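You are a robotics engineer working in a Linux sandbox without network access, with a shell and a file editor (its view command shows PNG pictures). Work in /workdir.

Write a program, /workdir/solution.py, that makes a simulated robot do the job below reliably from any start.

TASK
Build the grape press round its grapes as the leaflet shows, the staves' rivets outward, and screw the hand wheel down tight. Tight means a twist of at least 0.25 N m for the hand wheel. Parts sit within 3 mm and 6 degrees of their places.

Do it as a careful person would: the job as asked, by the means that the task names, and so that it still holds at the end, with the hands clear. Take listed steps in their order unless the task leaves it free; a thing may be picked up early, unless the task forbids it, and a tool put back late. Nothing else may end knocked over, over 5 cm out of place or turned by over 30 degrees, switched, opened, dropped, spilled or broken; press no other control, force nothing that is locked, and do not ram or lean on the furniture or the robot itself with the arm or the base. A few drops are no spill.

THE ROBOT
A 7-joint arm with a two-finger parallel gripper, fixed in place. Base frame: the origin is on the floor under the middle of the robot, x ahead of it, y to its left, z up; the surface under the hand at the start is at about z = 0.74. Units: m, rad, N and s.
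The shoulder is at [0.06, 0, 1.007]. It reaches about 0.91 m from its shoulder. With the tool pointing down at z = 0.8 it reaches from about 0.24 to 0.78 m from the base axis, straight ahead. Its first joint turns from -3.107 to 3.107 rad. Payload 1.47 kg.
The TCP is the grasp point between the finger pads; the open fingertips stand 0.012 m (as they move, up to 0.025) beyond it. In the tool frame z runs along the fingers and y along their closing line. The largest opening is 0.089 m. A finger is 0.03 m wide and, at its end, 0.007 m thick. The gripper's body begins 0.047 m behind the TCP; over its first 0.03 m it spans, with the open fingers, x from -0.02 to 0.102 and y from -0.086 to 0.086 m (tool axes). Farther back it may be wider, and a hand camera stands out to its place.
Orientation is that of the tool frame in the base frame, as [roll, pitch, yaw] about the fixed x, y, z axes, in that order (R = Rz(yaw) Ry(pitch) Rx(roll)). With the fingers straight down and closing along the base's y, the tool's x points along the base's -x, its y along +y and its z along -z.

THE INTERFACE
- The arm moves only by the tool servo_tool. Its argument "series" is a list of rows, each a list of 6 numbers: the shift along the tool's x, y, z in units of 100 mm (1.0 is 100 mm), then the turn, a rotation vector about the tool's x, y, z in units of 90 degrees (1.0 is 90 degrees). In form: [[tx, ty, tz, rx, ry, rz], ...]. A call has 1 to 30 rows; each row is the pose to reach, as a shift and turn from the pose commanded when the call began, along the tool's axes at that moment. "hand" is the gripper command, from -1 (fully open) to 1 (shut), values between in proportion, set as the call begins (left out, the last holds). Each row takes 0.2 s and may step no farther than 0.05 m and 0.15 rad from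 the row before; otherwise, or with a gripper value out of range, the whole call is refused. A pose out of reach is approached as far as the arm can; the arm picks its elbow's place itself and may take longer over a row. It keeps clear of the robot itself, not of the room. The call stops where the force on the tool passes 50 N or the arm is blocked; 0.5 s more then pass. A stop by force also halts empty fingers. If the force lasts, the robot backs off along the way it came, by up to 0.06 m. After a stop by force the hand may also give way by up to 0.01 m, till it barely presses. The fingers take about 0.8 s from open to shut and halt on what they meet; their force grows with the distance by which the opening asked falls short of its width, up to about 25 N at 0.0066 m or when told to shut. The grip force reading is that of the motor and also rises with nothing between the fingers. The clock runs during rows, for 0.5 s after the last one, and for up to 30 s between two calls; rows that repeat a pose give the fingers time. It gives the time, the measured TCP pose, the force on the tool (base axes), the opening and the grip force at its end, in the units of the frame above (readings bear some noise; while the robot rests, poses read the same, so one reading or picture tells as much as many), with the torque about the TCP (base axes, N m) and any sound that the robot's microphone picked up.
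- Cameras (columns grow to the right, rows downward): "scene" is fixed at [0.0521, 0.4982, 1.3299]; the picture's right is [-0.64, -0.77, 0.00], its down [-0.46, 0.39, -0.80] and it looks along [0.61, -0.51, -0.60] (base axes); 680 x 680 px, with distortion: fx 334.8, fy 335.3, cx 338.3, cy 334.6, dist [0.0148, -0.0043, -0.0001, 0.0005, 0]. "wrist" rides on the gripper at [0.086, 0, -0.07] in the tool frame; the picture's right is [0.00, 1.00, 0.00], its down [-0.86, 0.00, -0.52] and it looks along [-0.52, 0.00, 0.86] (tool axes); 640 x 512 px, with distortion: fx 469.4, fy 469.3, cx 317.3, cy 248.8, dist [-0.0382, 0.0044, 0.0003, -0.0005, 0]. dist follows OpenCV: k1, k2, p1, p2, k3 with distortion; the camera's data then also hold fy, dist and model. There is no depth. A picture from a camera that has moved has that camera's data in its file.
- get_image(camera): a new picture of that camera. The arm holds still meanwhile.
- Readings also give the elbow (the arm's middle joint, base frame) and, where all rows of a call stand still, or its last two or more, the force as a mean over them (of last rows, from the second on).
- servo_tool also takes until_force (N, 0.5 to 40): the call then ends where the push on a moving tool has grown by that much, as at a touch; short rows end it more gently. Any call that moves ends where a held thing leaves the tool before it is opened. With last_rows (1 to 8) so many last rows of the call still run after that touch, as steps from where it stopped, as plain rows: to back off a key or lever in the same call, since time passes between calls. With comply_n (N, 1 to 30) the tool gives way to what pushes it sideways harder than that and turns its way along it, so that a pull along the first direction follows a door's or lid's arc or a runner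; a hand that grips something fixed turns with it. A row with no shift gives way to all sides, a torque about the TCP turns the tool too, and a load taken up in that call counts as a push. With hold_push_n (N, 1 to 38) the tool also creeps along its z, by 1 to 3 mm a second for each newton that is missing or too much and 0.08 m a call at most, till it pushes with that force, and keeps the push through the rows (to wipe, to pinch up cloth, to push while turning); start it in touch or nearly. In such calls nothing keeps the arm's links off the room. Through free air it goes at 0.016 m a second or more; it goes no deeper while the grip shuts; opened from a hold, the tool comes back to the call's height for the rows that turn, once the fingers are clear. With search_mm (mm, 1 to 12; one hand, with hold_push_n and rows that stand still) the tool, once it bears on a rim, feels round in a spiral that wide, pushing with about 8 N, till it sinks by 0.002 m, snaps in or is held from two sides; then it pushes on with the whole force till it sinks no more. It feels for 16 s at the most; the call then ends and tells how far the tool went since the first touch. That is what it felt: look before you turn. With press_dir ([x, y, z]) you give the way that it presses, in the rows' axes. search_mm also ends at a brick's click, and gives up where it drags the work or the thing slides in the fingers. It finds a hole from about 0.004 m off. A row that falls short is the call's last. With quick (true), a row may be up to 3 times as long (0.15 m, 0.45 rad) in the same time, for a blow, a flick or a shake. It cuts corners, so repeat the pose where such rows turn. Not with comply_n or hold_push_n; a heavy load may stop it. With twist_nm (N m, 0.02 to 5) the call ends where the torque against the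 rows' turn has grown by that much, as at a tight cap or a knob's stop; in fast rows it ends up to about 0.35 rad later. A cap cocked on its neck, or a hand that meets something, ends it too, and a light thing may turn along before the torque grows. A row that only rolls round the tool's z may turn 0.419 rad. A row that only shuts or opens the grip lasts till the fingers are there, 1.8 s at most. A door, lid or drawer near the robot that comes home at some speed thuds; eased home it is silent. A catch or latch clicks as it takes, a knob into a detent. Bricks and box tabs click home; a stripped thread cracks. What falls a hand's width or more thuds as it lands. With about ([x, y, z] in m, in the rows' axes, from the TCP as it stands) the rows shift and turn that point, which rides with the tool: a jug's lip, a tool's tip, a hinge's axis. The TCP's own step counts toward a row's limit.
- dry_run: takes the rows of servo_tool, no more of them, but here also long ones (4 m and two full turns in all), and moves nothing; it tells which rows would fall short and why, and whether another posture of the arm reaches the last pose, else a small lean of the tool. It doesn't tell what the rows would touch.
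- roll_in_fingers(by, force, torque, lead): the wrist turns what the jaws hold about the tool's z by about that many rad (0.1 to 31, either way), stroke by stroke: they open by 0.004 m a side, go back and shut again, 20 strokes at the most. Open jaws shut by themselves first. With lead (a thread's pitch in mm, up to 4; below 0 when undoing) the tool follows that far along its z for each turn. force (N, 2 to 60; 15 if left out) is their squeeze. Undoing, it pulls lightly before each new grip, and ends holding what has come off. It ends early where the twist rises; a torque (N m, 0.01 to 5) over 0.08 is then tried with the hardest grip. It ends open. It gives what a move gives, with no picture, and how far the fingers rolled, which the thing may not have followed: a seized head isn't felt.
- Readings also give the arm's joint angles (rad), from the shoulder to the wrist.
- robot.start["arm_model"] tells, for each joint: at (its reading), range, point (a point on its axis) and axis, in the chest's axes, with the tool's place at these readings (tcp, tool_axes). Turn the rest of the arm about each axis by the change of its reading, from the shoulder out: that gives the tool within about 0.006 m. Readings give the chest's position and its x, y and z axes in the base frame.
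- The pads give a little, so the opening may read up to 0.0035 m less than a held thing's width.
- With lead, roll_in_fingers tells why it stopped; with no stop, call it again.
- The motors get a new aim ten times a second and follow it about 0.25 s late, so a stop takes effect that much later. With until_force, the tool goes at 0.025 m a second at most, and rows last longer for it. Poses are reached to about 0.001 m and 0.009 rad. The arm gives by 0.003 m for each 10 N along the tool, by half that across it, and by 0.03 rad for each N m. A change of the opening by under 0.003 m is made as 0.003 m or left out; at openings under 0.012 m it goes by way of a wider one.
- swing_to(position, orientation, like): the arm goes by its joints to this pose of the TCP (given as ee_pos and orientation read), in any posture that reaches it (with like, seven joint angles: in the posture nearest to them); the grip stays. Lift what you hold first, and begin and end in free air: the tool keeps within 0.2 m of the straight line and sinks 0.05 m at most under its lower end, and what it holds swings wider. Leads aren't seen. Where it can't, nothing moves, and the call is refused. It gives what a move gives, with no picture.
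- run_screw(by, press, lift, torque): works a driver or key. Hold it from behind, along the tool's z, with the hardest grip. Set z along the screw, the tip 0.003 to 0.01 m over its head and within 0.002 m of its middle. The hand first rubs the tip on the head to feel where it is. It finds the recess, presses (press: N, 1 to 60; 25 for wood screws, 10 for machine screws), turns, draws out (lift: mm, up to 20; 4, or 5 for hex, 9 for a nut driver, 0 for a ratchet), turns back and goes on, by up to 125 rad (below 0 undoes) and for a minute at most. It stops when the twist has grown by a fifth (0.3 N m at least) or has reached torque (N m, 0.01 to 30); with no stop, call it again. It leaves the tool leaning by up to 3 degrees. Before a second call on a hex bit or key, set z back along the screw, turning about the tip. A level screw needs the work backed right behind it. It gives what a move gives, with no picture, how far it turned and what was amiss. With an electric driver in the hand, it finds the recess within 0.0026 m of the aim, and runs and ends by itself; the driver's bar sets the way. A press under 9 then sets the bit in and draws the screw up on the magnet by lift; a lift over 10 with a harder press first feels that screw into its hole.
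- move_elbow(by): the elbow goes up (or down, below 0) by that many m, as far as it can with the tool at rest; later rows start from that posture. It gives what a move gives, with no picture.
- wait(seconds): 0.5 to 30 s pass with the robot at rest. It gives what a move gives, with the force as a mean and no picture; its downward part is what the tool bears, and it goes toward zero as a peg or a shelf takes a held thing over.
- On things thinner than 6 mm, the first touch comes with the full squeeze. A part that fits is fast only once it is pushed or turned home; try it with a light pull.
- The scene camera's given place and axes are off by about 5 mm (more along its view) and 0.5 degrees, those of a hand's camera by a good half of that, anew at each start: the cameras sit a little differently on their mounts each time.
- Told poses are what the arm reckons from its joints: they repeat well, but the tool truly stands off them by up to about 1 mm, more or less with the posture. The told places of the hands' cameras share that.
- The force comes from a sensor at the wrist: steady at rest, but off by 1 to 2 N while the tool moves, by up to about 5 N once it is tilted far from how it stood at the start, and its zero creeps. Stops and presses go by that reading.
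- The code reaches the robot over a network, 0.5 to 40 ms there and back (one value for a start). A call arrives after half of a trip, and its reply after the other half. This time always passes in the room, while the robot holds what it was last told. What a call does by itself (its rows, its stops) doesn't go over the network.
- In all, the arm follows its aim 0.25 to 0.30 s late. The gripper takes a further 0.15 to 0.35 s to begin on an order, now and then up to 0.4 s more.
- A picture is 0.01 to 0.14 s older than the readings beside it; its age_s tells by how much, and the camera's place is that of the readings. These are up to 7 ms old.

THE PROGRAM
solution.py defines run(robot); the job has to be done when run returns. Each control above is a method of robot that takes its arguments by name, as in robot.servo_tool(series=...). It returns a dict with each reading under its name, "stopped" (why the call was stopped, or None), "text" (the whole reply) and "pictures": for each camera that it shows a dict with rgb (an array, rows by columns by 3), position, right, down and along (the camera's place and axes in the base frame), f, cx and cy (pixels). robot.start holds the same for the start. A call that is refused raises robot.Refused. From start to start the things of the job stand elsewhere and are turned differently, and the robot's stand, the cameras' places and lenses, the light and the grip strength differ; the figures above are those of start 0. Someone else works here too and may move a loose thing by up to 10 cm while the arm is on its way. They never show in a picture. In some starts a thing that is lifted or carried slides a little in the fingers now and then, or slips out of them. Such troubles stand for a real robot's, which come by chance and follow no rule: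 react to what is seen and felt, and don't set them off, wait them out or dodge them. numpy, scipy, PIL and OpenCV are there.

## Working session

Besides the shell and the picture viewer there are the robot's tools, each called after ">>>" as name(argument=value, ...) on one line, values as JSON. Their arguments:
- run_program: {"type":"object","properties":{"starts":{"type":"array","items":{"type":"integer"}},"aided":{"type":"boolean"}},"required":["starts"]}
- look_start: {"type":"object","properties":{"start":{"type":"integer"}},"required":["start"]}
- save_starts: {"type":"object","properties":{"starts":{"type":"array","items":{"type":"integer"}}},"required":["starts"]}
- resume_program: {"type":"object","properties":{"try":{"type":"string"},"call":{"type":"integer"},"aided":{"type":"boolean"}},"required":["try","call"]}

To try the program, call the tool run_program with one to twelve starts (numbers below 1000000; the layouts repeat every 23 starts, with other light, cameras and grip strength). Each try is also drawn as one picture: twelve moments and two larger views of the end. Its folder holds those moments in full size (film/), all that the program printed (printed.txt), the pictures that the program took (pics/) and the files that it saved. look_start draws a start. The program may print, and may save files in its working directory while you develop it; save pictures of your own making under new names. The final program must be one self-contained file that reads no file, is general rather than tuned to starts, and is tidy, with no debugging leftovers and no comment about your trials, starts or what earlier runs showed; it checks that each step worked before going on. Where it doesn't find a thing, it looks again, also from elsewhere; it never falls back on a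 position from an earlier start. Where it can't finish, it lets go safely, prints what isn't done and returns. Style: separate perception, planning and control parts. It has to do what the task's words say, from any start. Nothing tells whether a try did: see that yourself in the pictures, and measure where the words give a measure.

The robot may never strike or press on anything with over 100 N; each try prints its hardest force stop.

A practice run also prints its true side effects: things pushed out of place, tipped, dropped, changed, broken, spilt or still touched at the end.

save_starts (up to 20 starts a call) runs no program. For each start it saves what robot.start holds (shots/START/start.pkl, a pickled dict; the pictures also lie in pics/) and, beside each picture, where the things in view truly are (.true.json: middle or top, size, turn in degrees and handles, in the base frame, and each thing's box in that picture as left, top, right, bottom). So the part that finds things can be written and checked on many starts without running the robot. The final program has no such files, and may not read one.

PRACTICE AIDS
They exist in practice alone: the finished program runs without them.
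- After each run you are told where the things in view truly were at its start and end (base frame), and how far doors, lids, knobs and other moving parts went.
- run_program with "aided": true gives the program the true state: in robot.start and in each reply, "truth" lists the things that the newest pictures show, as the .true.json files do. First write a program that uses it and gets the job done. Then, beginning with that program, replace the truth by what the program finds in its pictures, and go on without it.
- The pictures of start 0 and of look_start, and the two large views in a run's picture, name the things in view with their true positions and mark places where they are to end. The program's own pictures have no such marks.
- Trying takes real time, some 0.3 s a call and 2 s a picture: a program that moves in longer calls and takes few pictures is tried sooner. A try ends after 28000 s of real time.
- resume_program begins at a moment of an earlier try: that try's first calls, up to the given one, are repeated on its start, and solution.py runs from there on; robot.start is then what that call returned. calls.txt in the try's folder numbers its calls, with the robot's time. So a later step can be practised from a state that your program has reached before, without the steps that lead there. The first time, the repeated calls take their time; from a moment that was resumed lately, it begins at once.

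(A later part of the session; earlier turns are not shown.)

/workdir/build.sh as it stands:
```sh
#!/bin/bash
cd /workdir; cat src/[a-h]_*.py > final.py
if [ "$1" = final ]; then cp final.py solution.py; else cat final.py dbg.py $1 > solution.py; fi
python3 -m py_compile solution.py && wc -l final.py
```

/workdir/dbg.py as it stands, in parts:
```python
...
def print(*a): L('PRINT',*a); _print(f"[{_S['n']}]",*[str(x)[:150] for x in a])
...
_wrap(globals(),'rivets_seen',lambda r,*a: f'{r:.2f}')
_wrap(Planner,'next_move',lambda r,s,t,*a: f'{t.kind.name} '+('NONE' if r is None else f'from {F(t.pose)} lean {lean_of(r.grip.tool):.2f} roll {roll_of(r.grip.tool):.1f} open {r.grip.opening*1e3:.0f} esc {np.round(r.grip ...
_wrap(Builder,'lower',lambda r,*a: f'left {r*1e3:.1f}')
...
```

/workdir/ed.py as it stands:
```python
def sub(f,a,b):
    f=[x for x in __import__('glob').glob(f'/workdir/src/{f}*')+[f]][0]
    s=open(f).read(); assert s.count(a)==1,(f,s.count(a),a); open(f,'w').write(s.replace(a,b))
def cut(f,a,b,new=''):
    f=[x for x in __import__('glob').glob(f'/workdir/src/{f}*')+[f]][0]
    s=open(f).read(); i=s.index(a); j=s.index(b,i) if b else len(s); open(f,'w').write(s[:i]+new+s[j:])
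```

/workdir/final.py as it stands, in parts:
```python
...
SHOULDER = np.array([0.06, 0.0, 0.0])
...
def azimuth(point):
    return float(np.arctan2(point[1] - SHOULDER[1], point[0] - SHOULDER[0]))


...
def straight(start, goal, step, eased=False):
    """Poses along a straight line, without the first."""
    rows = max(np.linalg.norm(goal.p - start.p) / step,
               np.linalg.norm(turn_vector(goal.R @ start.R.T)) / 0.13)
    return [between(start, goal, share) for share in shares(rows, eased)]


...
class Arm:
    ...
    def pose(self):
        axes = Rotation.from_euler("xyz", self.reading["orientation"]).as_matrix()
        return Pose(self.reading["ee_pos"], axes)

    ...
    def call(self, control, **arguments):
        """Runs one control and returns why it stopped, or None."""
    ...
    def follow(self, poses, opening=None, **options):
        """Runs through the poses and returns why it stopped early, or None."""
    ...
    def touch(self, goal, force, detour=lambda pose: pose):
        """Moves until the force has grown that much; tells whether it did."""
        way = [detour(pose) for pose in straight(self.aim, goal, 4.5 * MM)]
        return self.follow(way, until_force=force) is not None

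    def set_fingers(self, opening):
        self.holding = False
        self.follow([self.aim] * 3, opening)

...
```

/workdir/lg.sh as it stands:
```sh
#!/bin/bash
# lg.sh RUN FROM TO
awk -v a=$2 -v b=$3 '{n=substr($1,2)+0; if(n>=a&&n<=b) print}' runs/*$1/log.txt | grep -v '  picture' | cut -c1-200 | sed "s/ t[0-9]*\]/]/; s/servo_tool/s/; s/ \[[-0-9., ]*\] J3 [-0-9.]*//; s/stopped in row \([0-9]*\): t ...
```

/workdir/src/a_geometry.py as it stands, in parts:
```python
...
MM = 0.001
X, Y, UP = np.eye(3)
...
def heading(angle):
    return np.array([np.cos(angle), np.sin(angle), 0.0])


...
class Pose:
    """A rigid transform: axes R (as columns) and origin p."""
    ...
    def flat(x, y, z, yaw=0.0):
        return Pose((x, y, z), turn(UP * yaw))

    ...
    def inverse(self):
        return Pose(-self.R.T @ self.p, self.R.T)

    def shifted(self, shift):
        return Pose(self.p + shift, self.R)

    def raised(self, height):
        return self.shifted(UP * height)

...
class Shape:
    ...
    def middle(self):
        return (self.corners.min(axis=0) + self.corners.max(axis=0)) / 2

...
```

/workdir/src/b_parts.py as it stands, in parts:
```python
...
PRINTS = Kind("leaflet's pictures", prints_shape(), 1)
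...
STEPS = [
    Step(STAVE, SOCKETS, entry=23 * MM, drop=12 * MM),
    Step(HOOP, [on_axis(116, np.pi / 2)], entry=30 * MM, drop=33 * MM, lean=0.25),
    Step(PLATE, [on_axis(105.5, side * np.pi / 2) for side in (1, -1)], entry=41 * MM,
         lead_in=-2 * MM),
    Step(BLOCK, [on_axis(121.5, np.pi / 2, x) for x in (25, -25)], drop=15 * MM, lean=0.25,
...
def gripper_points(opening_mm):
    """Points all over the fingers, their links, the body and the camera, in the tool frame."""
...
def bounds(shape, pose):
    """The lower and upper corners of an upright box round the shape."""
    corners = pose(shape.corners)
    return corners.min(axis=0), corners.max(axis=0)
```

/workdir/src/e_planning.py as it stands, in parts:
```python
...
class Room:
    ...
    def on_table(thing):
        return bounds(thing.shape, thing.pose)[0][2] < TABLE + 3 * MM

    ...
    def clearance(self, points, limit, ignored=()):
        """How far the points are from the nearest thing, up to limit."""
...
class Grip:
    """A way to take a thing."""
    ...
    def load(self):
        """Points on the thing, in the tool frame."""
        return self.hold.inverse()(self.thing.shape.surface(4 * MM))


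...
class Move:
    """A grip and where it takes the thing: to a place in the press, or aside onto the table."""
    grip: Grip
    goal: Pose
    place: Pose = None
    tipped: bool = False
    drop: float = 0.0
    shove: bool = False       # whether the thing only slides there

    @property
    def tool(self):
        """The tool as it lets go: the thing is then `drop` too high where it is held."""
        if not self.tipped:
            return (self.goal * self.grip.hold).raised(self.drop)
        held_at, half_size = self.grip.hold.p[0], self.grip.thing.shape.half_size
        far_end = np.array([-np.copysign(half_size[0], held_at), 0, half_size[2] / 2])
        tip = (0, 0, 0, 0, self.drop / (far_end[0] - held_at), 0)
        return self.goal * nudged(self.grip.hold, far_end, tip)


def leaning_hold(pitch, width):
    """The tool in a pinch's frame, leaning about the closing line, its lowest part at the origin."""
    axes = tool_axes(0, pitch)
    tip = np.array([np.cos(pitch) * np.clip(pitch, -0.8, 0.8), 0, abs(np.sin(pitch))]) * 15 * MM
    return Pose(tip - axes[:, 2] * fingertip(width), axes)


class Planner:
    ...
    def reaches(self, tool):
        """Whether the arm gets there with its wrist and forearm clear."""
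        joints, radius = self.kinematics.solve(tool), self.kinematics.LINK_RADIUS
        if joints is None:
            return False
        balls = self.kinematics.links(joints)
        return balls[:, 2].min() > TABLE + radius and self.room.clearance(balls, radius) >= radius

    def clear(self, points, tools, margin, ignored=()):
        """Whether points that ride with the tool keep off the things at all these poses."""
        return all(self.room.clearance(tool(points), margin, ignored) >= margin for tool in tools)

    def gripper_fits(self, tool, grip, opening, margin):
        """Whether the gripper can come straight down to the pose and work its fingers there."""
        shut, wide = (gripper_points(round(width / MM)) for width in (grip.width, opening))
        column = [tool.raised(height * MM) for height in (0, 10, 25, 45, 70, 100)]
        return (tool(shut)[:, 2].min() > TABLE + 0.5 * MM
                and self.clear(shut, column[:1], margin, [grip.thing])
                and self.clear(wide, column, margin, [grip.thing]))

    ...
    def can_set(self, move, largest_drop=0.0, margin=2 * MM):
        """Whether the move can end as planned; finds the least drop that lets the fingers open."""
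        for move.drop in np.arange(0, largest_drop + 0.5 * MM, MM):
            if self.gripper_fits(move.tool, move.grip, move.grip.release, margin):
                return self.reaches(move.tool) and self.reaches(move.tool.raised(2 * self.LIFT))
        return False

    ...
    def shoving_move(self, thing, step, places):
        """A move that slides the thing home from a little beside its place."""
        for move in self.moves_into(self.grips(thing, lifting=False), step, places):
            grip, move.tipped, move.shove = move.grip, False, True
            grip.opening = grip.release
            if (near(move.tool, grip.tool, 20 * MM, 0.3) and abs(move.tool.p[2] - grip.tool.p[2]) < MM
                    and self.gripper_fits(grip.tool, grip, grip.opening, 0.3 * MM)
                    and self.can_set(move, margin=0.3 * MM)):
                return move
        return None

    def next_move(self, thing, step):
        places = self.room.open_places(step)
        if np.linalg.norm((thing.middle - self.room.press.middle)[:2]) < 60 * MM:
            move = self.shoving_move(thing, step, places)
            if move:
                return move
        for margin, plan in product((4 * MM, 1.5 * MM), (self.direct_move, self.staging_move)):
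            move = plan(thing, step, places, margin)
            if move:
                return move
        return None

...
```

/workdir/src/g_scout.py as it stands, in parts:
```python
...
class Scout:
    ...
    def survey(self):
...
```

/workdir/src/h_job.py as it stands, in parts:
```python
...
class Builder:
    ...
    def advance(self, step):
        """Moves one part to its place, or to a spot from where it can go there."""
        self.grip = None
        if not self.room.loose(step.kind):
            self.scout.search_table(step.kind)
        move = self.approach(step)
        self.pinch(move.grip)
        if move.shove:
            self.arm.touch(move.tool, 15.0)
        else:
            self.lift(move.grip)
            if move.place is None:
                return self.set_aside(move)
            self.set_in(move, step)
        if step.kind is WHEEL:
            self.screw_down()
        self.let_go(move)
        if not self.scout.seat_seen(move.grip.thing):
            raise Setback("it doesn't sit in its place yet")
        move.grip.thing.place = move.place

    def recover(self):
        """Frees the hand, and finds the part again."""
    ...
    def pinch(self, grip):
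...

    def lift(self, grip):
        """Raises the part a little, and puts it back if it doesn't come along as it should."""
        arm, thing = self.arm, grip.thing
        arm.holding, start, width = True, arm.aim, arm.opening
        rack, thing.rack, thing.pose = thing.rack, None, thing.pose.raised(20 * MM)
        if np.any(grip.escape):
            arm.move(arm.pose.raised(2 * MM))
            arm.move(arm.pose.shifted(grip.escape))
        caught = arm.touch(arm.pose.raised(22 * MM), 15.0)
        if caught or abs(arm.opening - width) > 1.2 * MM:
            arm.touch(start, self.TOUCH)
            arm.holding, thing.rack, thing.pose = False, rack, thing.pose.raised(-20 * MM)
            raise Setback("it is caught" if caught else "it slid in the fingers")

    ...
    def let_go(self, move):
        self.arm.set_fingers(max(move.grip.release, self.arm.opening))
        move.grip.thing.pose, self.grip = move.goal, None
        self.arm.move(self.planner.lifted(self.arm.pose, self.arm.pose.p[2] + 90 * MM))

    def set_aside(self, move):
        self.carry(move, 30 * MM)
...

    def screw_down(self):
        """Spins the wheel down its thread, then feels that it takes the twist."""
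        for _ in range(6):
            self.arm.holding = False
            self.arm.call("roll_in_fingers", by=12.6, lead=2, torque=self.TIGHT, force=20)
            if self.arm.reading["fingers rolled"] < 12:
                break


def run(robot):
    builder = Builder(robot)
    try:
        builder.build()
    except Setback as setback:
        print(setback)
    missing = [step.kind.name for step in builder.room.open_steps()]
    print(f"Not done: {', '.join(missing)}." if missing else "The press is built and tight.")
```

```bash
cd /workdir && cat > /tmp/e.py <<'EOF'
from ed import *
sub('e','''    shove: bool = False       # whether the thing only slides there
''','''    slides: bool = False      # whether the thing slides there instead of being lifted
''')
sub('e','grip, move.tipped, move.shove = ','grip, move.tipped, move.slides = ')
sub('e','''    def next_move(self, thing, step):''','''    def dragging_move(self, thing):
        """A move in which the shut fingers, pressed on its top, drag the thing to a freer spot."""
        def worth(shift):
            spot = thing.middle + shift
            return (self.room.clearance(spot + np.outer([0, 0.05, 0.1], UP), 0.12, [thing])
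                    - np.linalg.norm((spot - SHOULDER)[:2]))

        top = (*thing.middle[:2], bounds(thing.shape, thing.pose)[1][2])
        shifts = sorted((heading(k * np.pi / 6) * 70 * MM for k in range(12)), key=worth)[:-5:-1]
        for pitch, roll in product(self.PITCHES, (0, 0.25, -0.25, 0.5, -0.5, 1.5, -1.5)):
            tool = Pose(top) * Pose.flat(0, 0, 0, azimuth(top) + roll) * leaning_hold(pitch, 0.0)
            grip = Grip(thing, 0.0, thing.pose.inverse() * tool, tool)
            if self.gripper_fits(tool, grip, 0.0, 6 * MM) and self.reaches(tool.raised(self.LIFT)):
                for move in (Move(grip, thing.pose.shifted(shift), slides=True) for shift in shifts):
                    way = [tool] + straight(tool, move.tool, 15 * MM)
                    if (self.clear(grip.load(), way[1:], 2 * MM, [thing]) and self.can_set(move)
                            and self.clear(gripper_points(0), way, 4 * MM, [thing])
                            and all(map(self.reaches, way))):
                        return move
        return None

    def next_move(self, thing, step):''')
sub('e','''            if move:
                return move
        return None

    # ---- getting there''','''            if move:
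                return move
        return self.dragging_move(thing) if self.room.on_table(thing) else None

    # ---- getting there''')
sub('h','''        self.pinch(move.grip)
        if move.shove:
''','''        if move.slides and move.place is None:
            return self.drag(move)
        self.pinch(move.grip)
        if move.slides:
''')
sub('h','''    def lift(self, grip):''','''    def drag(self, move):
        arm, self.grip = self.arm, move.grip
        arm.move(move.grip.tool.raised(10 * MM), 0.0)
        arm.touch(move.grip.tool.raised(-5 * MM), self.TOUCH)
        way = straight(arm.aim, arm.aim.shifted(move.tool.p - move.grip.tool.p), 6 * MM)
        arm.follow([arm.aim] * 4 + way, hold_push_n=8.0, press_dir=(-UP @ arm.aim.R).tolist())
        self.rise(move)

    def lift(self, grip):''')
sub('h','''        self.arm.set_fingers(max(move.grip.release, self.arm.opening))
''','''        self.arm.set_fingers(max(move.grip.release, self.arm.opening))
        self.rise(move)

    def rise(self, move):
''')
cut('h','    def screw_down','def run(robot)','''    def screw_down(self):
        """Spins the wheel down its thread, then feels that it takes the twist."""
        arm = self.arm
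        for _ in range(6):
            arm.holding = False
            arm.call("roll_in_fingers", by=12.6, lead=2, torque=self.TIGHT, force=20)
            if arm.reading["fingers rolled"] < 12:
                break
        wide = arm.opening
        arm.set_fingers(0.0)
        for twist in (0.3, 0.4, 0.5):
            arm.follow([arm.aim * Pose.flat(0, 0, 0, 0.015 * k) for k in range(1, 30)], twist_nm=twist)
        arm.set_fingers(wide)


''')
sub('dbg.py','''"ASIDE" if r.place is None else "SHOVE" if r.shove else ""}''','''"ASIDE" if r.place is None else ""}{"SLIDE" if r.slides else ""}''')
EOF
python3 /tmp/e.py; timeout 100 python3 t_plan.py 32
cat > x_wheel.py <<'EOF'

def run(robot):
    b=Builder(robot);b.scout.survey()
    for k in range(3):
        try: b.advance(STEPS[-1]) if k<2 else None
        except Setback as e: print(e); b.recover()
EOF
./build.sh x_wheel.py
```

```text
32: stave............ hoop d30 half  p0.12. dark  p0.12d10 p0.66skewASIDE p0.12d10 cross. washe. hand  p0.80ASIDE p0.52ASIDE. 6s
1977 final.py
```

```bash
cd /workdir && ./build.sh
```

```text
1977 final.py
```

>>> run_program(starts=[55,61,62,63,64,65,66,67], aided=true)

```text
start 55: the program ran to its end; ended at 848 s after 512 calls; force stops 0; side effects: none; picture: runs/020_start55/film.png
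truly, at the start (base frame, m): oak stave middle [0.613, 0.218, 0.807], turned 102.0 degrees; oak stave middle [0.623, 0.169, 0.807], turned 102.0 degrees; oak stave middle [0.634, 0.121, 0.807], turned 102.0 degrees; oak stave middle [0.67, 0.23, 0.807], turned 102.0 degrees; oak stave middle [0.68, 0.181, 0.807], turned 102.0 degrees; oak stave middle [0.69, 0.133, 0.807], turned 102.0 degrees; oak stave middle [0.669, -0.111, 0.807], turned -96.0 degrees; oak stave middle [0.664, -0.161, 0.807], turned -96.0 degrees; oak stave middle [0.659, -0.211, 0.807], turned -96.0 degrees; oak stave middle [0.726, -0.117, 0.807], turned -96.0 degrees; oak stave middle [0.721, -0.167, 0.807], turned -96.0 degrees; oak stave middle [0.716, -0.217, 0.807], turned -96.0 degrees; press hoop middle [0.486, 0.262, 0.748], turned 92.0 degrees; half plate middle [0.403, -0.188, 0.758], turned 170.0 degrees; dark block middle [0.503, -0.256, 0.752], turned -62.0 degrees; half plate middle [0.498, -0.381, 0.758], turned -110.0 degrees
truly, at the end (base frame, m): oak stave middle [0.54, 0.035, 0.831], turned 150.0 degrees; oak stave middle [0.635, 0.06, 0.831], turned 60.0 degrees; oak stave middle [0.6, 0.07, 0.831], turned 90.0 degrees; oak stave middle [0.67, 0.23, 0.807], turned 102.0 degrees; oak stave middle [0.68, 0.181, 0.807], turned 102.0 degrees; oak stave middle [0.69, 0.133, 0.807], turned 102.0 degrees; oak stave middle [0.6, -0.07, 0.831], turned -90.0 degrees; oak stave middle [0.49, -0.087, 0.753], turned -119.0 degrees; oak stave middle [0.472, -0.092, 0.753], turned -119.0 degrees; oak stave middle [0.726, -0.117, 0.807], turned -96.0 degrees; oak stave middle [0.721, -0.167, 0.807], turned -96.0 degrees; oak stave middle [0.716, -0.217, 0.807], turned -96.0 degrees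; press hoop middle [0.486, 0.262, 0.748], turned 92.0 degrees; half plate middle [0.4, -0.188, 0.758], turned 175.0 degrees; dark block middle [0.503, -0.256, 0.752], turned -62.0 degrees; half plate middle [0.498, -0.381, 0.758], turned -110.0 degrees
[64] stave: it sits askew in the fingers
[96] stave: it sits askew in the fingers
[145] stave: it sits askew in the fingers
[162] stave: it sits askew in the fingers
[179] stave: it sits askew in the fingers
[213] stave: it sits askew in the fingers
[230] stave: it sits askew in the fingers
[247] stave: it sits askew in the fingers
[291] stave: it doesn't go in
[297] stave: it found nothing to rest on
[377] stave: it doesn't lie still
[422] stave: it doesn't lie still
[467] stave: it doesn't lie still
[512] stave: it doesn't lie still
[512] Not done: stave, hoop, half plate, dark block, cross block, washer, hand wheel.

start 61: the program ran to its end; ended at 2476 s after 887 calls; force stops 0; side effects: none; picture: runs/020_start61/film.png
truly, at the start (base frame, m): oak stave middle [0.543, 0.244, 0.807], turned 112.0 degrees; oak stave middle [0.561, 0.198, 0.807], turned 112.0 degrees; oak stave middle [0.58, 0.151, 0.807], turned 112.0 degrees; oak stave middle [0.597, 0.266, 0.807], turned 112.0 degrees; oak stave middle [0.615, 0.219, 0.807], turned 112.0 degrees; oak stave middle [0.634, 0.173, 0.807], turned 112.0 degrees; oak stave middle [0.444, -0.189, 0.807], turned -90.0 degrees; oak stave middle [0.444, -0.239, 0.807], turned -90.0 degrees; oak stave middle [0.444, -0.289, 0.807], turned -90.0 degrees; oak stave middle [0.502, -0.189, 0.807], turned -90.0 degrees; oak stave middle [0.502, -0.239, 0.807], turned -90.0 degrees; oak stave middle [0.502, -0.289, 0.807], turned -90.0 degrees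; press hoop middle [0.345, 0.288, 0.748], turned 144.0 degrees; half plate middle [0.318, -0.041, 0.758], turned -27.0 degrees; dark block middle [0.485, -0.346, 0.752], turned 0.0 degrees; half plate middle [0.321, -0.228, 0.758], turned -87.0 degrees
truly, at the end (base frame, m): oak stave middle [0.571, -0.004, 0.85], turned -7.0 degrees; oak stave middle [0.5, 0.07, 0.831], turned 90.0 degrees; oak stave middle [0.465, 0.06, 0.831], turned 120.0 degrees; oak stave middle [0.49, 0.196, 0.762], turned -145.0 degrees; oak stave middle [0.43, -0.001, 0.851], turned 179.0 degrees; oak stave middle [0.56, 0.035, 0.831], turned 30.0 degrees; oak stave middle [0.5, -0.07, 0.831], turned -90.0 degrees; oak stave middle [0.427, -0.111, 0.747], turned -180.0 degrees; oak stave middle [0.576, -0.157, 0.747], turned -49.0 degrees; oak stave middle [0.441, -0.036, 0.831], turned -150.0 degrees; oak stave middle [0.572, -0.19, 0.761], turned 148.0 degrees; oak stave middle [0.56, -0.036, 0.831], turned -30.0 degrees; press hoop middle [0.345, 0.288, 0.748], turned 144.0 degrees; half plate middle [0.318, -0.041, 0.758], turned -27.0 degrees; dark block middle [0.485, -0.346, 0.752], turned 0.0 degrees; half plate middle [0.321, -0.228, 0.758], turned -87.0 degrees
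[64] stave: it sits askew in the fingers
[81] stave: it sits askew in the fingers
[115] stave: it sits askew in the fingers
[117] stave: the part left the fingers
[154] stave: it sits askew in the fingers
[171] stave: it sits askew in the fingers
[215] stave: it doesn't go in
[220] stave: it found nothing to rest on
[268] stave: it sits askew in the fingers
[285] stave: it sits askew in the fingers
[319] stave: it sits askew in the fingers
[336] stave: it sits askew in the fingers
[385] stave: it sits askew in the fingers
[402] stave: it sits askew in the fingers
[420] stave: it sits askew in the fingers
[454] stave: it sits askew in the fingers
[471] stave: it sits askew in the fingers
[490] stave: it sits askew in the fingers
[507] stave: it sits askew in the fingers
[526] stave: it sits askew in the fingers
[577] stave: it doesn't sit in its place yet
[585] stave: the part left the fingers
[616] stave: the press isn't where it was
[623] stave: it found nothing to rest on
[656] stave: the press isn't where it was
[662] stave: it found nothing to rest on
[709] stave: it sits askew in the fingers
[726] stave: it sits askew in the fingers
[745] stave: it sits askew in the fingers
[763] stave: it sits askew in the fingers
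[798] stave: the part left the fingers
[828] stave: it sits askew in the fingers
[845] stave: it sits askew in the fingers
[864] stave: it sits askew in the fingers
[887] stave: no grip was found
[887] stave: no grip was found
[887] stave: no grip was found
[887] stave: no grip was found
[887] stave: no grip was found
[887] stave: no grip was found
[887] stave: no grip was found
[887] stave: no grip was found
[887] stave: no grip was found
[887] stave: no grip was found
[887] Not done: stave, hoop, half plate, dark block, cross block, washer, hand wheel.

start 62: the program ran to its end; ended at 877 s after 482 calls; force stops 0; side effects: none; picture: runs/020_start62/film.png
truly, at the start (base frame, m): oak stave middle [0.618, 0.187, 0.807], turned 105.0 degrees; oak stave middle [0.631, 0.139, 0.807], turned 105.0 degrees; oak stave middle [0.644, 0.091, 0.807], turned 105.0 degrees; oak stave middle [0.674, 0.203, 0.807], turned 105.0 degrees; oak stave middle [0.687, 0.154, 0.807], turned 105.0 degrees; oak stave middle [0.7, 0.106, 0.807], turned 105.0 degrees; oak stave middle [0.605, -0.202, 0.807], turned -83.0 degrees; oak stave middle [0.611, -0.251, 0.807], turned -83.0 degrees; oak stave middle [0.618, -0.301, 0.807], turned -83.0 degrees; oak stave middle [0.663, -0.195, 0.807], turned -83.0 degrees; oak stave middle [0.669, -0.244, 0.807], turned -83.0 degrees; oak stave middle [0.675, -0.294, 0.807], turned -83.0 degrees; press hoop middle [0.443, 0.149, 0.748], turned 96.0 degrees; half plate middle [0.438, -0.147, 0.758], turned 133.0 degrees; dark block middle [0.758, -0.224, 0.752], turned -100.0 degrees; half plate middle [0.465, -0.339, 0.758], turned 68.0 degrees
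truly, at the end (base frame, m): oak stave middle [0.565, 0.01, 0.831], turned 120.0 degrees; oak stave middle [0.6, 0.019, 0.831], turned 90.0 degrees; oak stave middle [0.626, 0.027, 0.845], turned 57.0 degrees; oak stave middle [0.674, 0.203, 0.807], turned 105.0 degrees; oak stave middle [0.58, 0.284, 0.753], turned 120.0 degrees; oak stave middle [0.7, 0.106, 0.807], turned 105.0 degrees; oak stave middle [0.602, -0.12, 0.831], turned -90.0 degrees; oak stave middle [0.485, -0.172, 0.764], turned 9.0 degrees; oak stave middle [0.54, -0.084, 0.831], turned -150.0 degrees; oak stave middle [0.57, -0.115, 0.849], turned -120.0 degrees; oak stave middle [0.669, -0.245, 0.807], turned -83.0 degrees; oak stave middle [0.676, -0.294, 0.807], turned -83.0 degrees; press hoop middle [0.443, 0.149, 0.748], turned 96.0 degrees; half plate middle [0.438, -0.147, 0.758], turned 133.0 degrees; dark block middle [0.758, -0.224, 0.752], turned -100.0 degrees; half plate middle [0.465, -0.339, 0.758], turned 68.0 degrees
[82] stave: it sits askew in the fingers
[100] stave: it sits askew in the fingers
[132] stave: it sits askew in the fingers
[150] stave: it sits askew in the fingers
[184] stave: it sits askew in the fingers
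[202] stave: it sits askew in the fingers
[251] stave: it doesn't sit in its place yet
[262] stave: it sits askew in the fingers
[281] stave: it sits askew in the fingers
[300] stave: it sits askew in the fingers
[336] stave: it sits askew in the fingers
[354] stave: it sits askew in the fingers
[391] stave: it sits askew in the fingers
[409] stave: it sits askew in the fingers
[415] stave: it found nothing to rest on
[447] stave: it sits askew in the fingers
[464] stave: the pose wasn't reached
[469] stave: it found nothing to rest on
[476] stave: the pose wasn't reached
[477] stave: the pose wasn't reached
[478] stave: the pose wasn't reached
[479] stave: the pose wasn't reached
[480] stave: the pose wasn't reached
[481] stave: the pose wasn't reached
[482] stave: the pose wasn't reached
[482] Not done: stave, hoop, half plate, dark block, cross block, washer, hand wheel.

start 63: the program ran to its end; ended at 659 s after 355 calls; force stops 0; side effects: none; picture: runs/020_start63/film.png
truly, at the start (base frame, m): oak stave middle [0.574, 0.206, 0.807], turned 118.0 degrees; oak stave middle [0.598, 0.162, 0.807], turned 118.0 degrees; oak stave middle [0.622, 0.118, 0.807], turned 118.0 degrees; oak stave middle [0.625, 0.233, 0.807], turned 118.0 degrees; oak stave middle [0.649, 0.189, 0.807], turned 118.0 degrees; oak stave middle [0.673, 0.145, 0.807], turned 118.0 degrees; oak stave middle [0.612, -0.17, 0.807], turned -102.0 degrees; oak stave middle [0.602, -0.219, 0.807], turned -102.0 degrees; oak stave middle [0.592, -0.268, 0.807], turned -102.0 degrees; oak stave middle [0.669, -0.181, 0.807], turned -102.0 degrees; oak stave middle [0.659, -0.23, 0.807], turned -102.0 degrees; oak stave middle [0.649, -0.279, 0.807], turned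 -102.0 degrees; press hoop middle [0.71, 0.443, 0.748], turned 110.0 degrees; half plate middle [0.456, 0.143, 0.758], turned -20.0 degrees; dark block middle [0.763, -0.251, 0.752], turned 35.0 degrees; half plate middle [0.459, -0.282, 0.758], turned -70.0 degrees
truly, at the end (base frame, m): oak stave middle [0.6, 0.069, 0.831], turned 90.0 degrees; oak stave middle [0.565, 0.06, 0.831], turned 120.0 degrees; oak stave middle [0.621, 0.118, 0.807], turned 118.0 degrees; oak stave middle [0.572, 0.314, 0.795], turned 120.0 degrees; oak stave middle [0.649, 0.189, 0.807], turned 118.0 degrees; oak stave middle [0.673, 0.145, 0.807], turned 118.0 degrees; oak stave middle [0.6, -0.069, 0.831], turned -89.0 degrees; oak stave middle [0.574, -0.078, 0.845], turned -120.0 degrees; oak stave middle [0.633, -0.061, 0.851], turned -60.0 degrees; oak stave middle [0.669, -0.181, 0.807], turned -102.0 degrees; oak stave middle [0.659, -0.23, 0.807], turned -102.0 degrees; oak stave middle [0.649, -0.279, 0.807], turned -102.0 degrees; press hoop middle [0.71, 0.443, 0.748], turned 110.0 degrees; half plate middle [0.456, 0.143, 0.758], turned -20.0 degrees; half plate middle [0.459, -0.282, 0.758], turned -70.0 degrees; dark block middle [0.42, -0.058, 0.752], turned -53.0 degrees
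[64] stave: it sits askew in the fingers
[81] stave: it sits askew in the fingers
[98] stave: it sits askew in the fingers
[127] stave: there is no clear path
[127] stave: there is no clear path
[174] stave: it sits askew in the fingers
[192] stave: it sits askew in the fingers
[210] stave: it sits askew in the fingers
[244] stave: it sits askew in the fingers
[262] stave: it sits askew in the fingers
[279] stave: it sits askew in the fingers
[314] stave: it sits askew in the fingers
[332] stave: it sits askew in the fingers
[341] stave: the pose wasn't reached
[343] stave: the pose wasn't reached
[345] stave: the pose wasn't reached
[347] stave: the pose wasn't reached
[349] stave: the pose wasn't reached
[351] stave: the pose wasn't reached
[353] stave: the pose wasn't reached
[355] stave: the pose wasn't reached
[355] Not done: stave, hoop, half plate, dark block, cross block, washer, hand wheel.

start 64: the program ran to its end; ended at 910 s after 494 calls; force stops 0; side effects: none; picture: runs/020_start64/film.png
truly, at the start (base frame, m): oak stave middle [0.526, 0.228, 0.807], turned 109.0 degrees; oak stave middle [0.543, 0.181, 0.807], turned 109.0 degrees; oak stave middle [0.56, 0.134, 0.807], turned 109.0 degrees; oak stave middle [0.581, 0.247, 0.807], turned 109.0 degrees; oak stave middle [0.598, 0.2, 0.807], turned 109.0 degrees; oak stave middle [0.614, 0.153, 0.807], turned 109.0 degrees; oak stave middle [0.505, -0.225, 0.807], turned -89.0 degrees; oak stave middle [0.506, -0.275, 0.807], turned -89.0 degrees; oak stave middle [0.507, -0.325, 0.807], turned -89.0 degrees; oak stave middle [0.563, -0.224, 0.807], turned -89.0 degrees; oak stave middle [0.564, -0.274, 0.807], turned -89.0 degrees; oak stave middle [0.565, -0.324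, 0.807], turned -89.0 degrees; press hoop middle [0.363, 0.175, 0.748], turned -100.0 degrees; half plate middle [0.313, -0.179, 0.758], turned -13.0 degrees; dark block middle [0.432, -0.435, 0.752], turned -22.0 degrees; half plate middle [0.36, -0.33, 0.758], turned -104.0 degrees
truly, at the end (base frame, m): oak stave middle [0.641, 0.008, 0.753], turned 9.0 degrees; oak stave middle [0.5, 0.02, 0.831], turned 90.0 degrees; oak stave middle [0.569, -0.05, 0.831], turned 0.0 degrees; oak stave middle [0.581, 0.247, 0.807], turned 109.0 degrees; oak stave middle [0.598, 0.2, 0.807], turned 109.0 degrees; oak stave middle [0.614, 0.153, 0.807], turned 109.0 degrees; oak stave middle [0.5, -0.119, 0.831], turned -90.0 degrees; oak stave middle [0.484, -0.252, 0.766], turned -80.0 degrees; oak stave middle [0.643, -0.147, 0.795], turned -30.0 degrees; oak stave middle [0.468, 0.291, 0.747], turned -2.0 degrees; oak stave middle [0.564, -0.274, 0.807], turned -89.0 degrees; oak stave middle [0.565, -0.324, 0.807], turned -89.0 degrees; press hoop middle [0.363, 0.175, 0.748], turned -100.0 degrees; half plate middle [0.313, -0.178, 0.758], turned -13.0 degrees; dark block middle [0.432, -0.435, 0.752], turned -22.0 degrees; half plate middle [0.36, -0.33, 0.758], turned -104.0 degrees
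[82] stave: it sits askew in the fingers
[100] stave: it sits askew in the fingers
[119] stave: it sits askew in the fingers
[137] stave: it sits askew in the fingers
[150] stave: the fingers closed to 0 mm
[182] stave: the fingers closed to 14 mm
[201] stave: the press isn't where it was
[219] stave: it sits askew in the fingers
[237] stave: it sits askew in the fingers
[270] stave: it sits askew in the fingers
[288] stave: it sits askew in the fingers
[290] stave: the part left the fingers
[321] stave: it sits askew in the fingers
[336] stave: the part left the fingers
[367] stave: it sits askew in the fingers
[384] stave: it sits askew in the fingers
[404] stave: it sits askew in the fingers
[405] stave: the part left the fingers
[470] stave: it sits askew in the fingers
[487] stave: it sits askew in the fingers
[494] Not done: stave, hoop, half plate, dark block, cross block, washer, hand wheel.

start 65: the program ran to its end; ended at 463 s after 261 calls; force stops 0; side effects: none; picture: runs/020_start65/film.png
truly, at the start (base frame, m): oak stave middle [0.632, 0.226, 0.807], turned 76.0 degrees; oak stave middle [0.62, 0.178, 0.807], turned 76.0 degrees; oak stave middle [0.608, 0.13, 0.807], turned 76.0 degrees; oak stave middle [0.688, 0.212, 0.807], turned 76.0 degrees; oak stave middle [0.676, 0.164, 0.807], turned 76.0 degrees; oak stave middle [0.664, 0.115, 0.807], turned 76.0 degrees; oak stave middle [0.612, -0.134, 0.807], turned -105.0 degrees; oak stave middle [0.6, -0.183, 0.807], turned -105.0 degrees; oak stave middle [0.587, -0.231, 0.807], turned -105.0 degrees; oak stave middle [0.668, -0.149, 0.807], turned -105.0 degrees; oak stave middle [0.656, -0.197, 0.807], turned -105.0 degrees; oak stave middle [0.643, -0.246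, 0.807], turned -105.0 degrees; press hoop middle [0.426, 0.254, 0.748], turned -82.0 degrees; half plate middle [0.382, -0.139, 0.758], turned 92.0 degrees; dark block middle [0.391, -0.416, 0.752], turned -131.0 degrees; half plate middle [0.465, -0.3, 0.758], turned 110.0 degrees
truly, at the end (base frame, m): oak stave middle [0.632, 0.226, 0.807], turned 76.0 degrees; oak stave middle [0.62, 0.178, 0.807], turned 76.0 degrees; oak stave middle [0.55, 0.07, 0.831], turned 91.0 degrees; oak stave middle [0.688, 0.212, 0.807], turned 76.0 degrees; oak stave middle [0.676, 0.164, 0.807], turned 76.0 degrees; oak stave middle [0.664, 0.115, 0.807], turned 76.0 degrees; oak stave middle [0.55, -0.069, 0.831], turned -90.0 degrees; oak stave middle [0.492, -0.233, 0.753], turned 75.0 degrees; oak stave middle [0.587, -0.231, 0.807], turned -105.0 degrees; oak stave middle [0.668, -0.149, 0.807], turned -105.0 degrees; oak stave middle [0.656, -0.197, 0.807], turned -105.0 degrees; oak stave middle [0.643, -0.246, 0.807], turned -105.0 degrees; press hoop middle [0.426, 0.254, 0.748], turned -82.0 degrees; half plate middle [0.382, -0.139, 0.758], turned 92.0 degrees; dark block middle [0.391, -0.416, 0.752], turned -131.0 degrees; half plate middle [0.465, -0.3, 0.758], turned 110.0 degrees
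[80] stave: it sits askew in the fingers
[98] stave: it sits askew in the fingers
[99] stave: the part left the fingers
[129] stave: it sits askew in the fingers
[177] stave: it doesn't sit in its place yet
[183] stave: the fingers closed to 14 mm
[197] stave: the fingers closed to 14 mm
[211] stave: the fingers closed to 14 mm
[225] stave: the fingers closed to 0 mm
[239] stave: the fingers closed to 14 mm
[253] stave: the fingers closed to 14 mm
[261] Not done: stave, hoop, half plate, dark block, cross block, washer, hand wheel.

start 66: the program ran to its end; ended at 1738 s after 861 calls; force stops 0; side effects: gp stave1 on the floor; picture: runs/020_start66/film.png
truly, at the start (base frame, m): oak stave middle [0.602, 0.301, 0.807], turned 99.0 degrees; oak stave middle [0.61, 0.252, 0.807], turned 99.0 degrees; oak stave middle [0.618, 0.202, 0.807], turned 99.0 degrees; oak stave middle [0.66, 0.31, 0.807], turned 99.0 degrees; oak stave middle [0.668, 0.261, 0.807], turned 99.0 degrees; oak stave middle [0.675, 0.211, 0.807], turned 99.0 degrees; oak stave middle [0.607, -0.071, 0.807], turned -76.0 degrees; oak stave middle [0.619, -0.119, 0.807], turned -76.0 degrees; oak stave middle [0.631, -0.168, 0.807], turned -76.0 degrees; oak stave middle [0.664, -0.057, 0.807], turned -76.0 degrees; oak stave middle [0.676, -0.105, 0.807], turned -76.0 degrees; oak stave middle [0.688, -0.154, 0.807], turned -76.0 degrees; press hoop middle [0.462, 0.286, 0.748], turned 100.0 degrees; half plate middle [0.458, -0.054, 0.758], turned 155.0 degrees; dark block middle [0.626, -0.332, 0.752], turned 128.0 degrees; half plate middle [0.423, -0.477, 0.758], turned -19.0 degrees
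truly, at the end (base frame, m): oak stave middle [0.53, 0.05, 0.831], turned -179.0 degrees; oak stave middle [0.305, 0.117, 0.007], turned 169.0 degrees; oak stave middle [0.6, 0.12, 0.831], turned 90.0 degrees; oak stave middle [0.66, 0.31, 0.807], turned 99.0 degrees; oak stave middle [0.355, 0.165, 0.747], turned -95.0 degrees; oak stave middle [0.565, 0.11, 0.831], turned 120.0 degrees; oak stave middle [0.598, -0.019, 0.831], turned -90.0 degrees; oak stave middle [0.517, -0.07, 0.749], turned 171.0 degrees; oak stave middle [0.565, -0.01, 0.831], turned -120.0 degrees; oak stave middle [0.66, 0.016, 0.831], turned -31.0 degrees; oak stave middle [0.66, 0.085, 0.831], turned 30.0 degrees; oak stave middle [0.631, -0.014, 0.85], turned -60.0 degrees; press hoop middle [0.462, 0.286, 0.748], turned 100.0 degrees; half plate middle [0.457, -0.055, 0.758], turned 155.0 degrees; dark block middle [0.626, -0.332, 0.752], turned 128.0 degrees; half plate middle [0.423, -0.477, 0.758], turned -19.0 degrees
[63] stave: it sits askew in the fingers
[81] stave: it sits askew in the fingers
[99] stave: it sits askew in the fingers
[148] stave: it doesn't sit in its place yet
[176] stave: it sits askew in the fingers
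[194] stave: it sits askew in the fingers
[231] stave: it sits askew in the fingers
[233] stave: the part left the fingers
[312] stave: it sits askew in the fingers
[331] stave: it found nothing to rest on
[337] stave: it found nothing to rest on
[368] stave: it sits askew in the fingers
[402] stave: it sits askew in the fingers
[419] stave: it sits askew in the fingers
[436] stave: it sits askew in the fingers
[456] stave: it sits askew in the fingers
[476] stave: it sits askew in the fingers
[496] stave: it sits askew in the fingers
[514] stave: it sits askew in the fingers
[549] stave: it sits askew in the fingers
[568] stave: it sits askew in the fingers
[604] stave: it sits askew in the fingers
[643] stave: it sits askew in the fingers
[660] stave: it sits askew in the fingers
[693] stave: it sits askew in the fingers
[738] stave: it doesn't go in
[741] stave: the pose wasn't reached
[767] stave: the fingers met something on their way down
[784] stave: the part left the fingers
[860] stave: stopped in row 1: the arm was blocked (arm near the robot's body); the commanded pose is now the measured one
[861] stave: stopped in row 3: the arm was blocked (arm near the robot's body); the commanded pose is now the measured one
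[861] Not done: stave, hoop, half plate, dark block, cross block, washer, hand wheel.

start 67: the program ran to its end; ended at 1334 s after 690 calls; force stops 0; side effects: gp stave9 on the floor; picture: runs/020_start67/film.png
truly, at the start (base frame, m): oak stave middle [0.649, 0.321, 0.807], turned 100.0 degrees; oak stave middle [0.658, 0.272, 0.807], turned 100.0 degrees; oak stave middle [0.667, 0.222, 0.807], turned 100.0 degrees; oak stave middle [0.706, 0.331, 0.807], turned 100.0 degrees; oak stave middle [0.715, 0.282, 0.807], turned 100.0 degrees; oak stave middle [0.724, 0.233, 0.807], turned 100.0 degrees; oak stave middle [0.609, -0.136, 0.807], turned -90.0 degrees; oak stave middle [0.61, -0.186, 0.807], turned -90.0 degrees; oak stave middle [0.61, -0.236, 0.807], turned -90.0 degrees; oak stave middle [0.667, -0.136, 0.807], turned -90.0 degrees; oak stave middle [0.668, -0.186, 0.807], turned -90.0 degrees; oak stave middle [0.668, -0.236, 0.807], turned -90.0 degrees; press hoop middle [0.49, 0.274, 0.748], turned 71.0 degrees; half plate middle [0.455, -0.127, 0.758], turned 154.0 degrees; dark block middle [0.783, -0.307, 0.752], turned 89.0 degrees; half plate middle [0.428, -0.27, 0.758], turned 102.0 degrees
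truly, at the end (base frame, m): oak stave middle [0.635, 0.061, 0.831], turned 60.0 degrees; oak stave middle [0.573, 0.078, 0.845], turned 123.0 degrees; oak stave middle [0.6, 0.07, 0.831], turned 89.0 degrees; oak stave middle [0.54, 0.035, 0.831], turned 150.0 degrees; oak stave middle [0.53, 0.0, 0.831], turned -180.0 degrees; oak stave middle [0.66, 0.035, 0.831], turned 30.0 degrees; oak stave middle [0.6, -0.069, 0.831], turned -90.0 degrees; oak stave middle [0.565, -0.06, 0.831], turned -120.0 degrees; oak stave middle [0.626, -0.079, 0.844], turned -60.0 degrees; oak stave middle [0.309, -0.004, 0.007], turned -61.0 degrees; oak stave middle [0.539, -0.035, 0.831], turned -150.0 degrees; oak stave middle [0.654, -0.057, 0.839], turned -30.0 degrees; press hoop middle [0.49, 0.274, 0.748], turned 71.0 degrees; half plate middle [0.455, -0.127, 0.758], turned 154.0 degrees; dark block middle [0.783, -0.307, 0.752], turned 89.0 degrees; half plate middle [0.428, -0.27, 0.758], turned 102.0 degrees
[64] stave: it sits askew in the fingers
[82] stave: it sits askew in the fingers
[118] stave: it sits askew in the fingers
[137] stave: it sits askew in the fingers
[155] stave: it sits askew in the fingers
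[188] stave: it sits askew in the fingers
[204] stave: the part left the fingers
[276] stave: it sits askew in the fingers
[294] stave: it sits askew in the fingers
[346] stave: it sits askew in the fingers
[365] stave: it sits askew in the fingers
[399] stave: the pose wasn't reached
[416] stave: it sits askew in the fingers
[432] stave: the part left the fingers
[479] stave: it sits askew in the fingers
[497] stave: it sits askew in the fingers
[515] stave: it sits askew in the fingers
[550] stave: it sits askew in the fingers
[567] stave: it sits askew in the fingers
[600] stave: it sits askew in the fingers
[617] stave: it sits askew in the fingers
[651] stave: it sits askew in the fingers
[668] stave: it sits askew in the fingers
[690] stave: no grip was found
[690] stave: no grip was found
[690] stave: no grip was found
[690] stave: no grip was found
[690] stave: no grip was found
[690] stave: no grip was found
[690] stave: no grip was found
[690] stave: no grip was found
[690] stave: no grip was found
[690] stave: no grip was found
[690] Not done: stave, hoop, half plate, dark block, cross block, washer, hand wheel.
```

```bash
cd /workdir
sed -i "s/^def print(\*a):.*/def print(*a):\n    L('PRINT',*a);_S['p']=_S.get('p',0)+1\n    if _S['p']<5 or 'Not done' in str(a[0]) or 'is built' in str(a[0]): _print(f\"[{_S['n']}]\",*[str(x)[:110] for x in a])/" dbg.py
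./lg.sh 020_start65 76 183 | grep -v ' s [0-9]* {} ' | cut -c1-170
```

```text
[76] s 5 {uf15.0} (600.5,-181.0,144.5,-14.9,t0.2) w8.6 F [-0.1,0.1,-0.7] 
[80] hold_seen stave fit 0.74 d[-0.0,0.4,0.0]r[-0.3,-0.2,0.3]
[80] refine press (550.8,-0.7,-0.0,0.1,t0.0) fit 0.90 d[-0.4,-0.2,-0.0]r[-0.0,-0.0,0.1]
[80] PRINT stave: it sits askew in the fingers
[83] hold_seen stave fit 0.72 d[-0.5,0.4,1.6]r[0.4,-0.2,-0.1]
[85] s 8 {uf5.0} (360.6,-248.6,109.5,-29.5,t0.4) w8.6 F [-0.2,-0.1,0.4] touch8
[85] lower left -1.8
[86] s 3 {h0.66} (360.6,-248.7,109.5,-29.7,t0.4) w14.8 F [0.0,-0.1,-0.3] 
[87] next_move stave from (358.3,-251.2,0.0,-120.0,t0.0) lean 0.38 roll 0.2 open 28 to (585.7,-60.2,36.0,-60.0,t0.0) drop 0 
[88] s 4 {h0.38} (356.2,-247.2,199.7,-30.2,t21.6) w28.1 F [0.3,-0.6,-0.6] 
[90] near stave 0.81 d[0.0,0.0,0.0]r[0.0,0.0,-5.7]
[90] refine stave (359.1,-252.0,0.0,-121.2,t0.0) fit 0.49 d[0.8,-0.8,0.0]r[0.0,-0.0,4.5]
[90] next_move stave from (359.1,-252.0,0.0,-121.2,t0.0) lean 0.38 roll 0.2 open 28 to (585.7,-60.2,36.0,-60.0,t0.0) drop 0 
[91] s 2 {h0.38} (356.4,-248.2,146.7,-31.5,t21.7) w28.1 F [0.0,-0.3,-0.2] 
[92] s 8 {uf5.0} (357.0,-248.6,113.9,-31.5,t21.7) w28.1 F [0.0,-0.4,-0.6] 
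[93] s 3 {h1.0} (357.0,-248.6,113.8,-31.5,t21.7) w9.4 F [0.0,-0.4,-0.6] 
[94] s 5 {uf15.0} (356.7,-248.3,135.5,-31.5,t21.7) w9.4 F [0.1,-0.4,-0.7] 
[98] hold_seen stave fit 0.43 d[0.1,0.4,0.0]r[-0.9,0.2,-0.4]
[98] refine press (551.3,-0.5,-0.0,-0.0,t0.0) fit 0.97 d[0.1,0.0,-0.0]r[-0.0,-0.0,-0.0]
[98] PRINT stave: it sits askew in the fingers
[99] PRINT stave: the part left the fingers
[100] s 3 {h0.82} (382.5,-237.3,269.6,-24.3,t21.7) w7.9 F [0.1,0.0,-0.4] 
[102] s 4 {h-1.0} (363.3,-225.0,329.8,-36.3,t28.6) w88.6 F [-0.1,-0.3,-0.7] 
[105] s 18 {h-1.0} (439.0,-163.2,285.6,55.4,t0.2) w88.6 F [0.2,0.0,-0.1] 
[109] s 9 {h-1.0} (376.7,-193.5,283.7,101.0,t11.6) w88.6 F [0.4,0.3,0.0] 
[111] s 22 {h-1.0} (438.9,-281.0,283.6,-36.8,t6.8) w88.6 F [0.1,-0.1,-0.5] 
[114] s 14 {h-1.0} (326.6,-315.4,277.8,-127.8,t0.2) w88.6 F [0.4,0.1,-0.4] 
[118] s 9 {h-1.0} (338.2,-245.9,283.1,-174.3,t11.5) w88.6 F [-0.2,-0.1,0.2] 
[119] best_pose stave (416.4,-225.2,1.1,-106.8,t0.4) fit 0.68
[119] next_move stave from (416.4,-225.2,1.1,-106.8,t0.4) lean 0.37 roll 0.3 open 28 to (516.7,-60.3,36.0,-120.0,t0.0) drop 1 
[120] s 24 {h0.38} (420.8,-224.6,283.6,-16.7,t21.4) w27.7 F [-0.2,0.2,0.6] 
[122] near stave 0.83 d[1.5,0.0,0.0]r[0.0,0.0,0.0]
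[122] refine stave (416.9,-225.5,1.1,-106.6,t0.4) fit 0.62 d[-1.1,-0.3,-0.0]r[-0.0,0.0,0.2]
[122] next_move stave from (416.9,-225.5,1.1,-106.6,t0.4) lean 0.37 roll 0.3 open 28 to (516.7,-60.3,36.0,-120.0,t0.0) drop 1 
[123] s 2 {h0.38} (421.0,-224.0,148.0,-16.8,t21.4) w27.7 F [-0.3,0.6,0.6] 
[124] s 8 {uf5.0} (420.7,-223.6,115.0,-16.8,t21.4) w27.7 F [-0.1,0.4,0.5] 
[125] s 3 {h1.0} (420.7,-223.6,115.0,-16.8,t21.4) w9.4 F [0.0,0.5,0.4] 
[126] s 5 {uf15.0} (420.4,-223.7,137.1,-16.8,t21.4) w8.6 F [-0.2,0.4,0.2] 
[129] hold_seen stave fit 0.69 d[0.3,0.4,3.3]r[0.0,-0.6,0.1]
[129] refine press (551.0,-0.9,-0.0,-0.1,t0.0) fit 0.88 d[-0.2,-0.4,-0.0]r[-0.0,-0.0,-0.2]
[129] PRINT stave: it sits askew in the fingers
[132] hold_seen stave fit 0.71 d[0.4,0.2,3.3]r[0.1,0.2,-0.2]
[134] s 8 {uf5.0} (365.4,-251.0,119.6,-30.6,t21.5) w8.6 F [-0.3,1.0,1.5] touch8
[134] lower left -0.7
[135] s 3 {h0.66} (365.4,-251.0,119.6,-30.6,t21.5) w14.8 F [-0.1,0.7,0.7] 
[136] next_move stave from (358.3,-251.2,0.0,-120.0,t0.0) lean 0.80 roll 0.2 open 28 to (516.7,-60.3,36.0,-120.0,t0.0) drop 5 
[137] s 10 {h0.38} (350.7,-244.3,209.4,-29.8,t45.9) w28.1 F [0.3,-0.6,-0.4] 
[139] near stave 0.82 d[3.0,-1.5,0.0]r[0.0,0.0,0.0]
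[139] refine stave (362.0,-253.2,0.0,-120.2,t0.0) fit 0.16 d[0.7,-0.5,0.0]r[0.0,0.0,-0.2]
[139] next_move stave from (362.0,-253.2,0.0,-120.2,t0.0) lean 0.80 roll 0.2 open 28 to (516.7,-60.3,36.0,-120.0,t0.0) drop 5 
[140] s 2 {h0.38} (355.5,-246.9,146.0,-30.3,t45.9) w28.1 F [-0.1,-0.2,-0.4] 
[141] s 8 {uf5.0} (354.3,-246.4,112.9,-29.9,t45.9) w28.1 F [0.4,-0.4,-0.5] 
[142] s 3 {h1.0} (354.3,-246.4,112.8,-29.9,t45.8) w9.4 F [0.4,-0.5,-0.5] 
[143] s 5 {uf15.0} (354.8,-246.0,135.3,-29.9,t45.9) w9.4 F [0.2,-0.4,-0.7] 
[146] hold_seen stave fit 0.50 d[0.1,-0.0,0.2]r[0.0,-5.7,-0.0]
[146] refine press (551.5,-0.3,0.0,0.1,t0.0) fit 0.91 d[0.3,0.2,0.0]r[0.0,-0.0,0.1]
[148] s 30 {uf5.0} (508.1,-52.0,169.0,-30.0,t51.5) w9.4 F [-0.1,-0.1,0.2] touch26
[148] lower left 21.2
[149] s 3 {h0.66} (507.7,-53.1,168.9,-30.0,t51.5) w14.8 F [0.2,-0.6,-0.4] 
[150] s 5 {uf5.0} (507.9,-53.1,147.9,-29.6,t51.5) w14.8 F [0.2,-0.8,-0.3] 
[151] s 3 {h0.66} (507.8,-53.1,147.9,-29.6,t51.5) w14.8 F [0.1,-0.8,-0.3] 
[153] refine stave (517.2,-63.8,36.0,-120.0,t0.0) fit 0.20 d[0.5,-3.5,0.0]r[0.0,0.0,-0.0]
[153] colour_seen stave 0.17
[155] s 24 {h-1.0} (522.3,-7.1,251.3,84.2,t0.1) w88.9 F [0.0,0.1,0.3] 
[157] s 20 {h-1.0} (512.4,-95.6,251.5,-68.6,t0.1) w88.9 F [0.1,0.4,-0.5] 
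[158] s 5 {h-1.0} (508.4,-113.1,251.8,-99.2,t0.3) w88.9 F [-0.1,0.4,-0.2] 
[159] refine stave (517.1,-63.8,36.0,-120.0,t0.0) fit 0.05 d[0.4,-3.5,0.0]r[0.0,0.0,-0.0]
[159] colour_seen stave 0.00
[161] s 17 {h-1.0} (490.0,-56.9,337.2,-7.5,t28.6) w88.9 F [0.2,-0.2,-0.3] 
[163] s 18 {h-1.0} (526.4,34.1,337.3,83.9,t0.1) w88.9 F [-0.2,0.1,0.2] 
[167] s 9 {h-1.0} (485.9,-24.5,334.3,130.1,t11.7) w88.9 F [0.0,0.8,0.3] 
[169] s 22 {h-1.0} (583.7,-68.6,333.8,-7.4,t6.7) w88.9 F [-0.3,-0.1,-0.2] 
[172] s 14 {h-1.0} (501.3,-154.0,329.8,-99.2,t0.1) w88.9 F [0.1,0.3,0.0] 
[176] s 9 {h-1.0} (478.0,-87.4,333.8,-144.9,t11.4) w88.9 F [-0.6,0.0,-0.1] 
[177] best_pose stave (492.9,-218.2,13.3,75.2,t89.2) fit 0.91
[177] PRINT stave: it doesn't sit in its place yet
[177] next_move stave from (492.9,-218.2,13.3,75.2,t89.2) lean 0.65 roll 0.3 open 28 to (491.4,34.0,36.0,150.0,t0.0) drop 6 
[178] s 26 {h0.38} (391.2,-193.0,334.1,-14.7,t36.9) w27.4 F [0.5,-0.3,-0.3] 
[180] near stave 0.88 d[-1.5,0.0,0.0]r[0.0,0.0,0.0]
[180] refine stave (492.7,-218.4,13.3,75.5,t89.2) fit 0.84 d[1.2,-0.4,-0.0]r[0.0,0.0,0.2]
[180] next_move stave from (492.7,-218.4,13.3,75.5,t89.2) lean 0.65 roll 0.3 open 28 to (491.4,34.0,36.0,150.0,t0.0) drop 6 
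[181] s 2 {h0.38} (391.2,-195.0,65.1,-14.1,t37.3) w27.4 F [0.4,-0.6,-0.1] 
[182] s 7 {uf5.0} (390.8,-194.5,35.7,-14.0,t37.3) w27.4 F [0.2,-0.5,-0.1] 
[183] s 3 {h1.0} (390.5,-195.2,35.6,-14.0,t37.3) w14.0 F [0.3,-0.7,-0.2] 
[183] PRINT stave: the fingers closed to 14 mm
```

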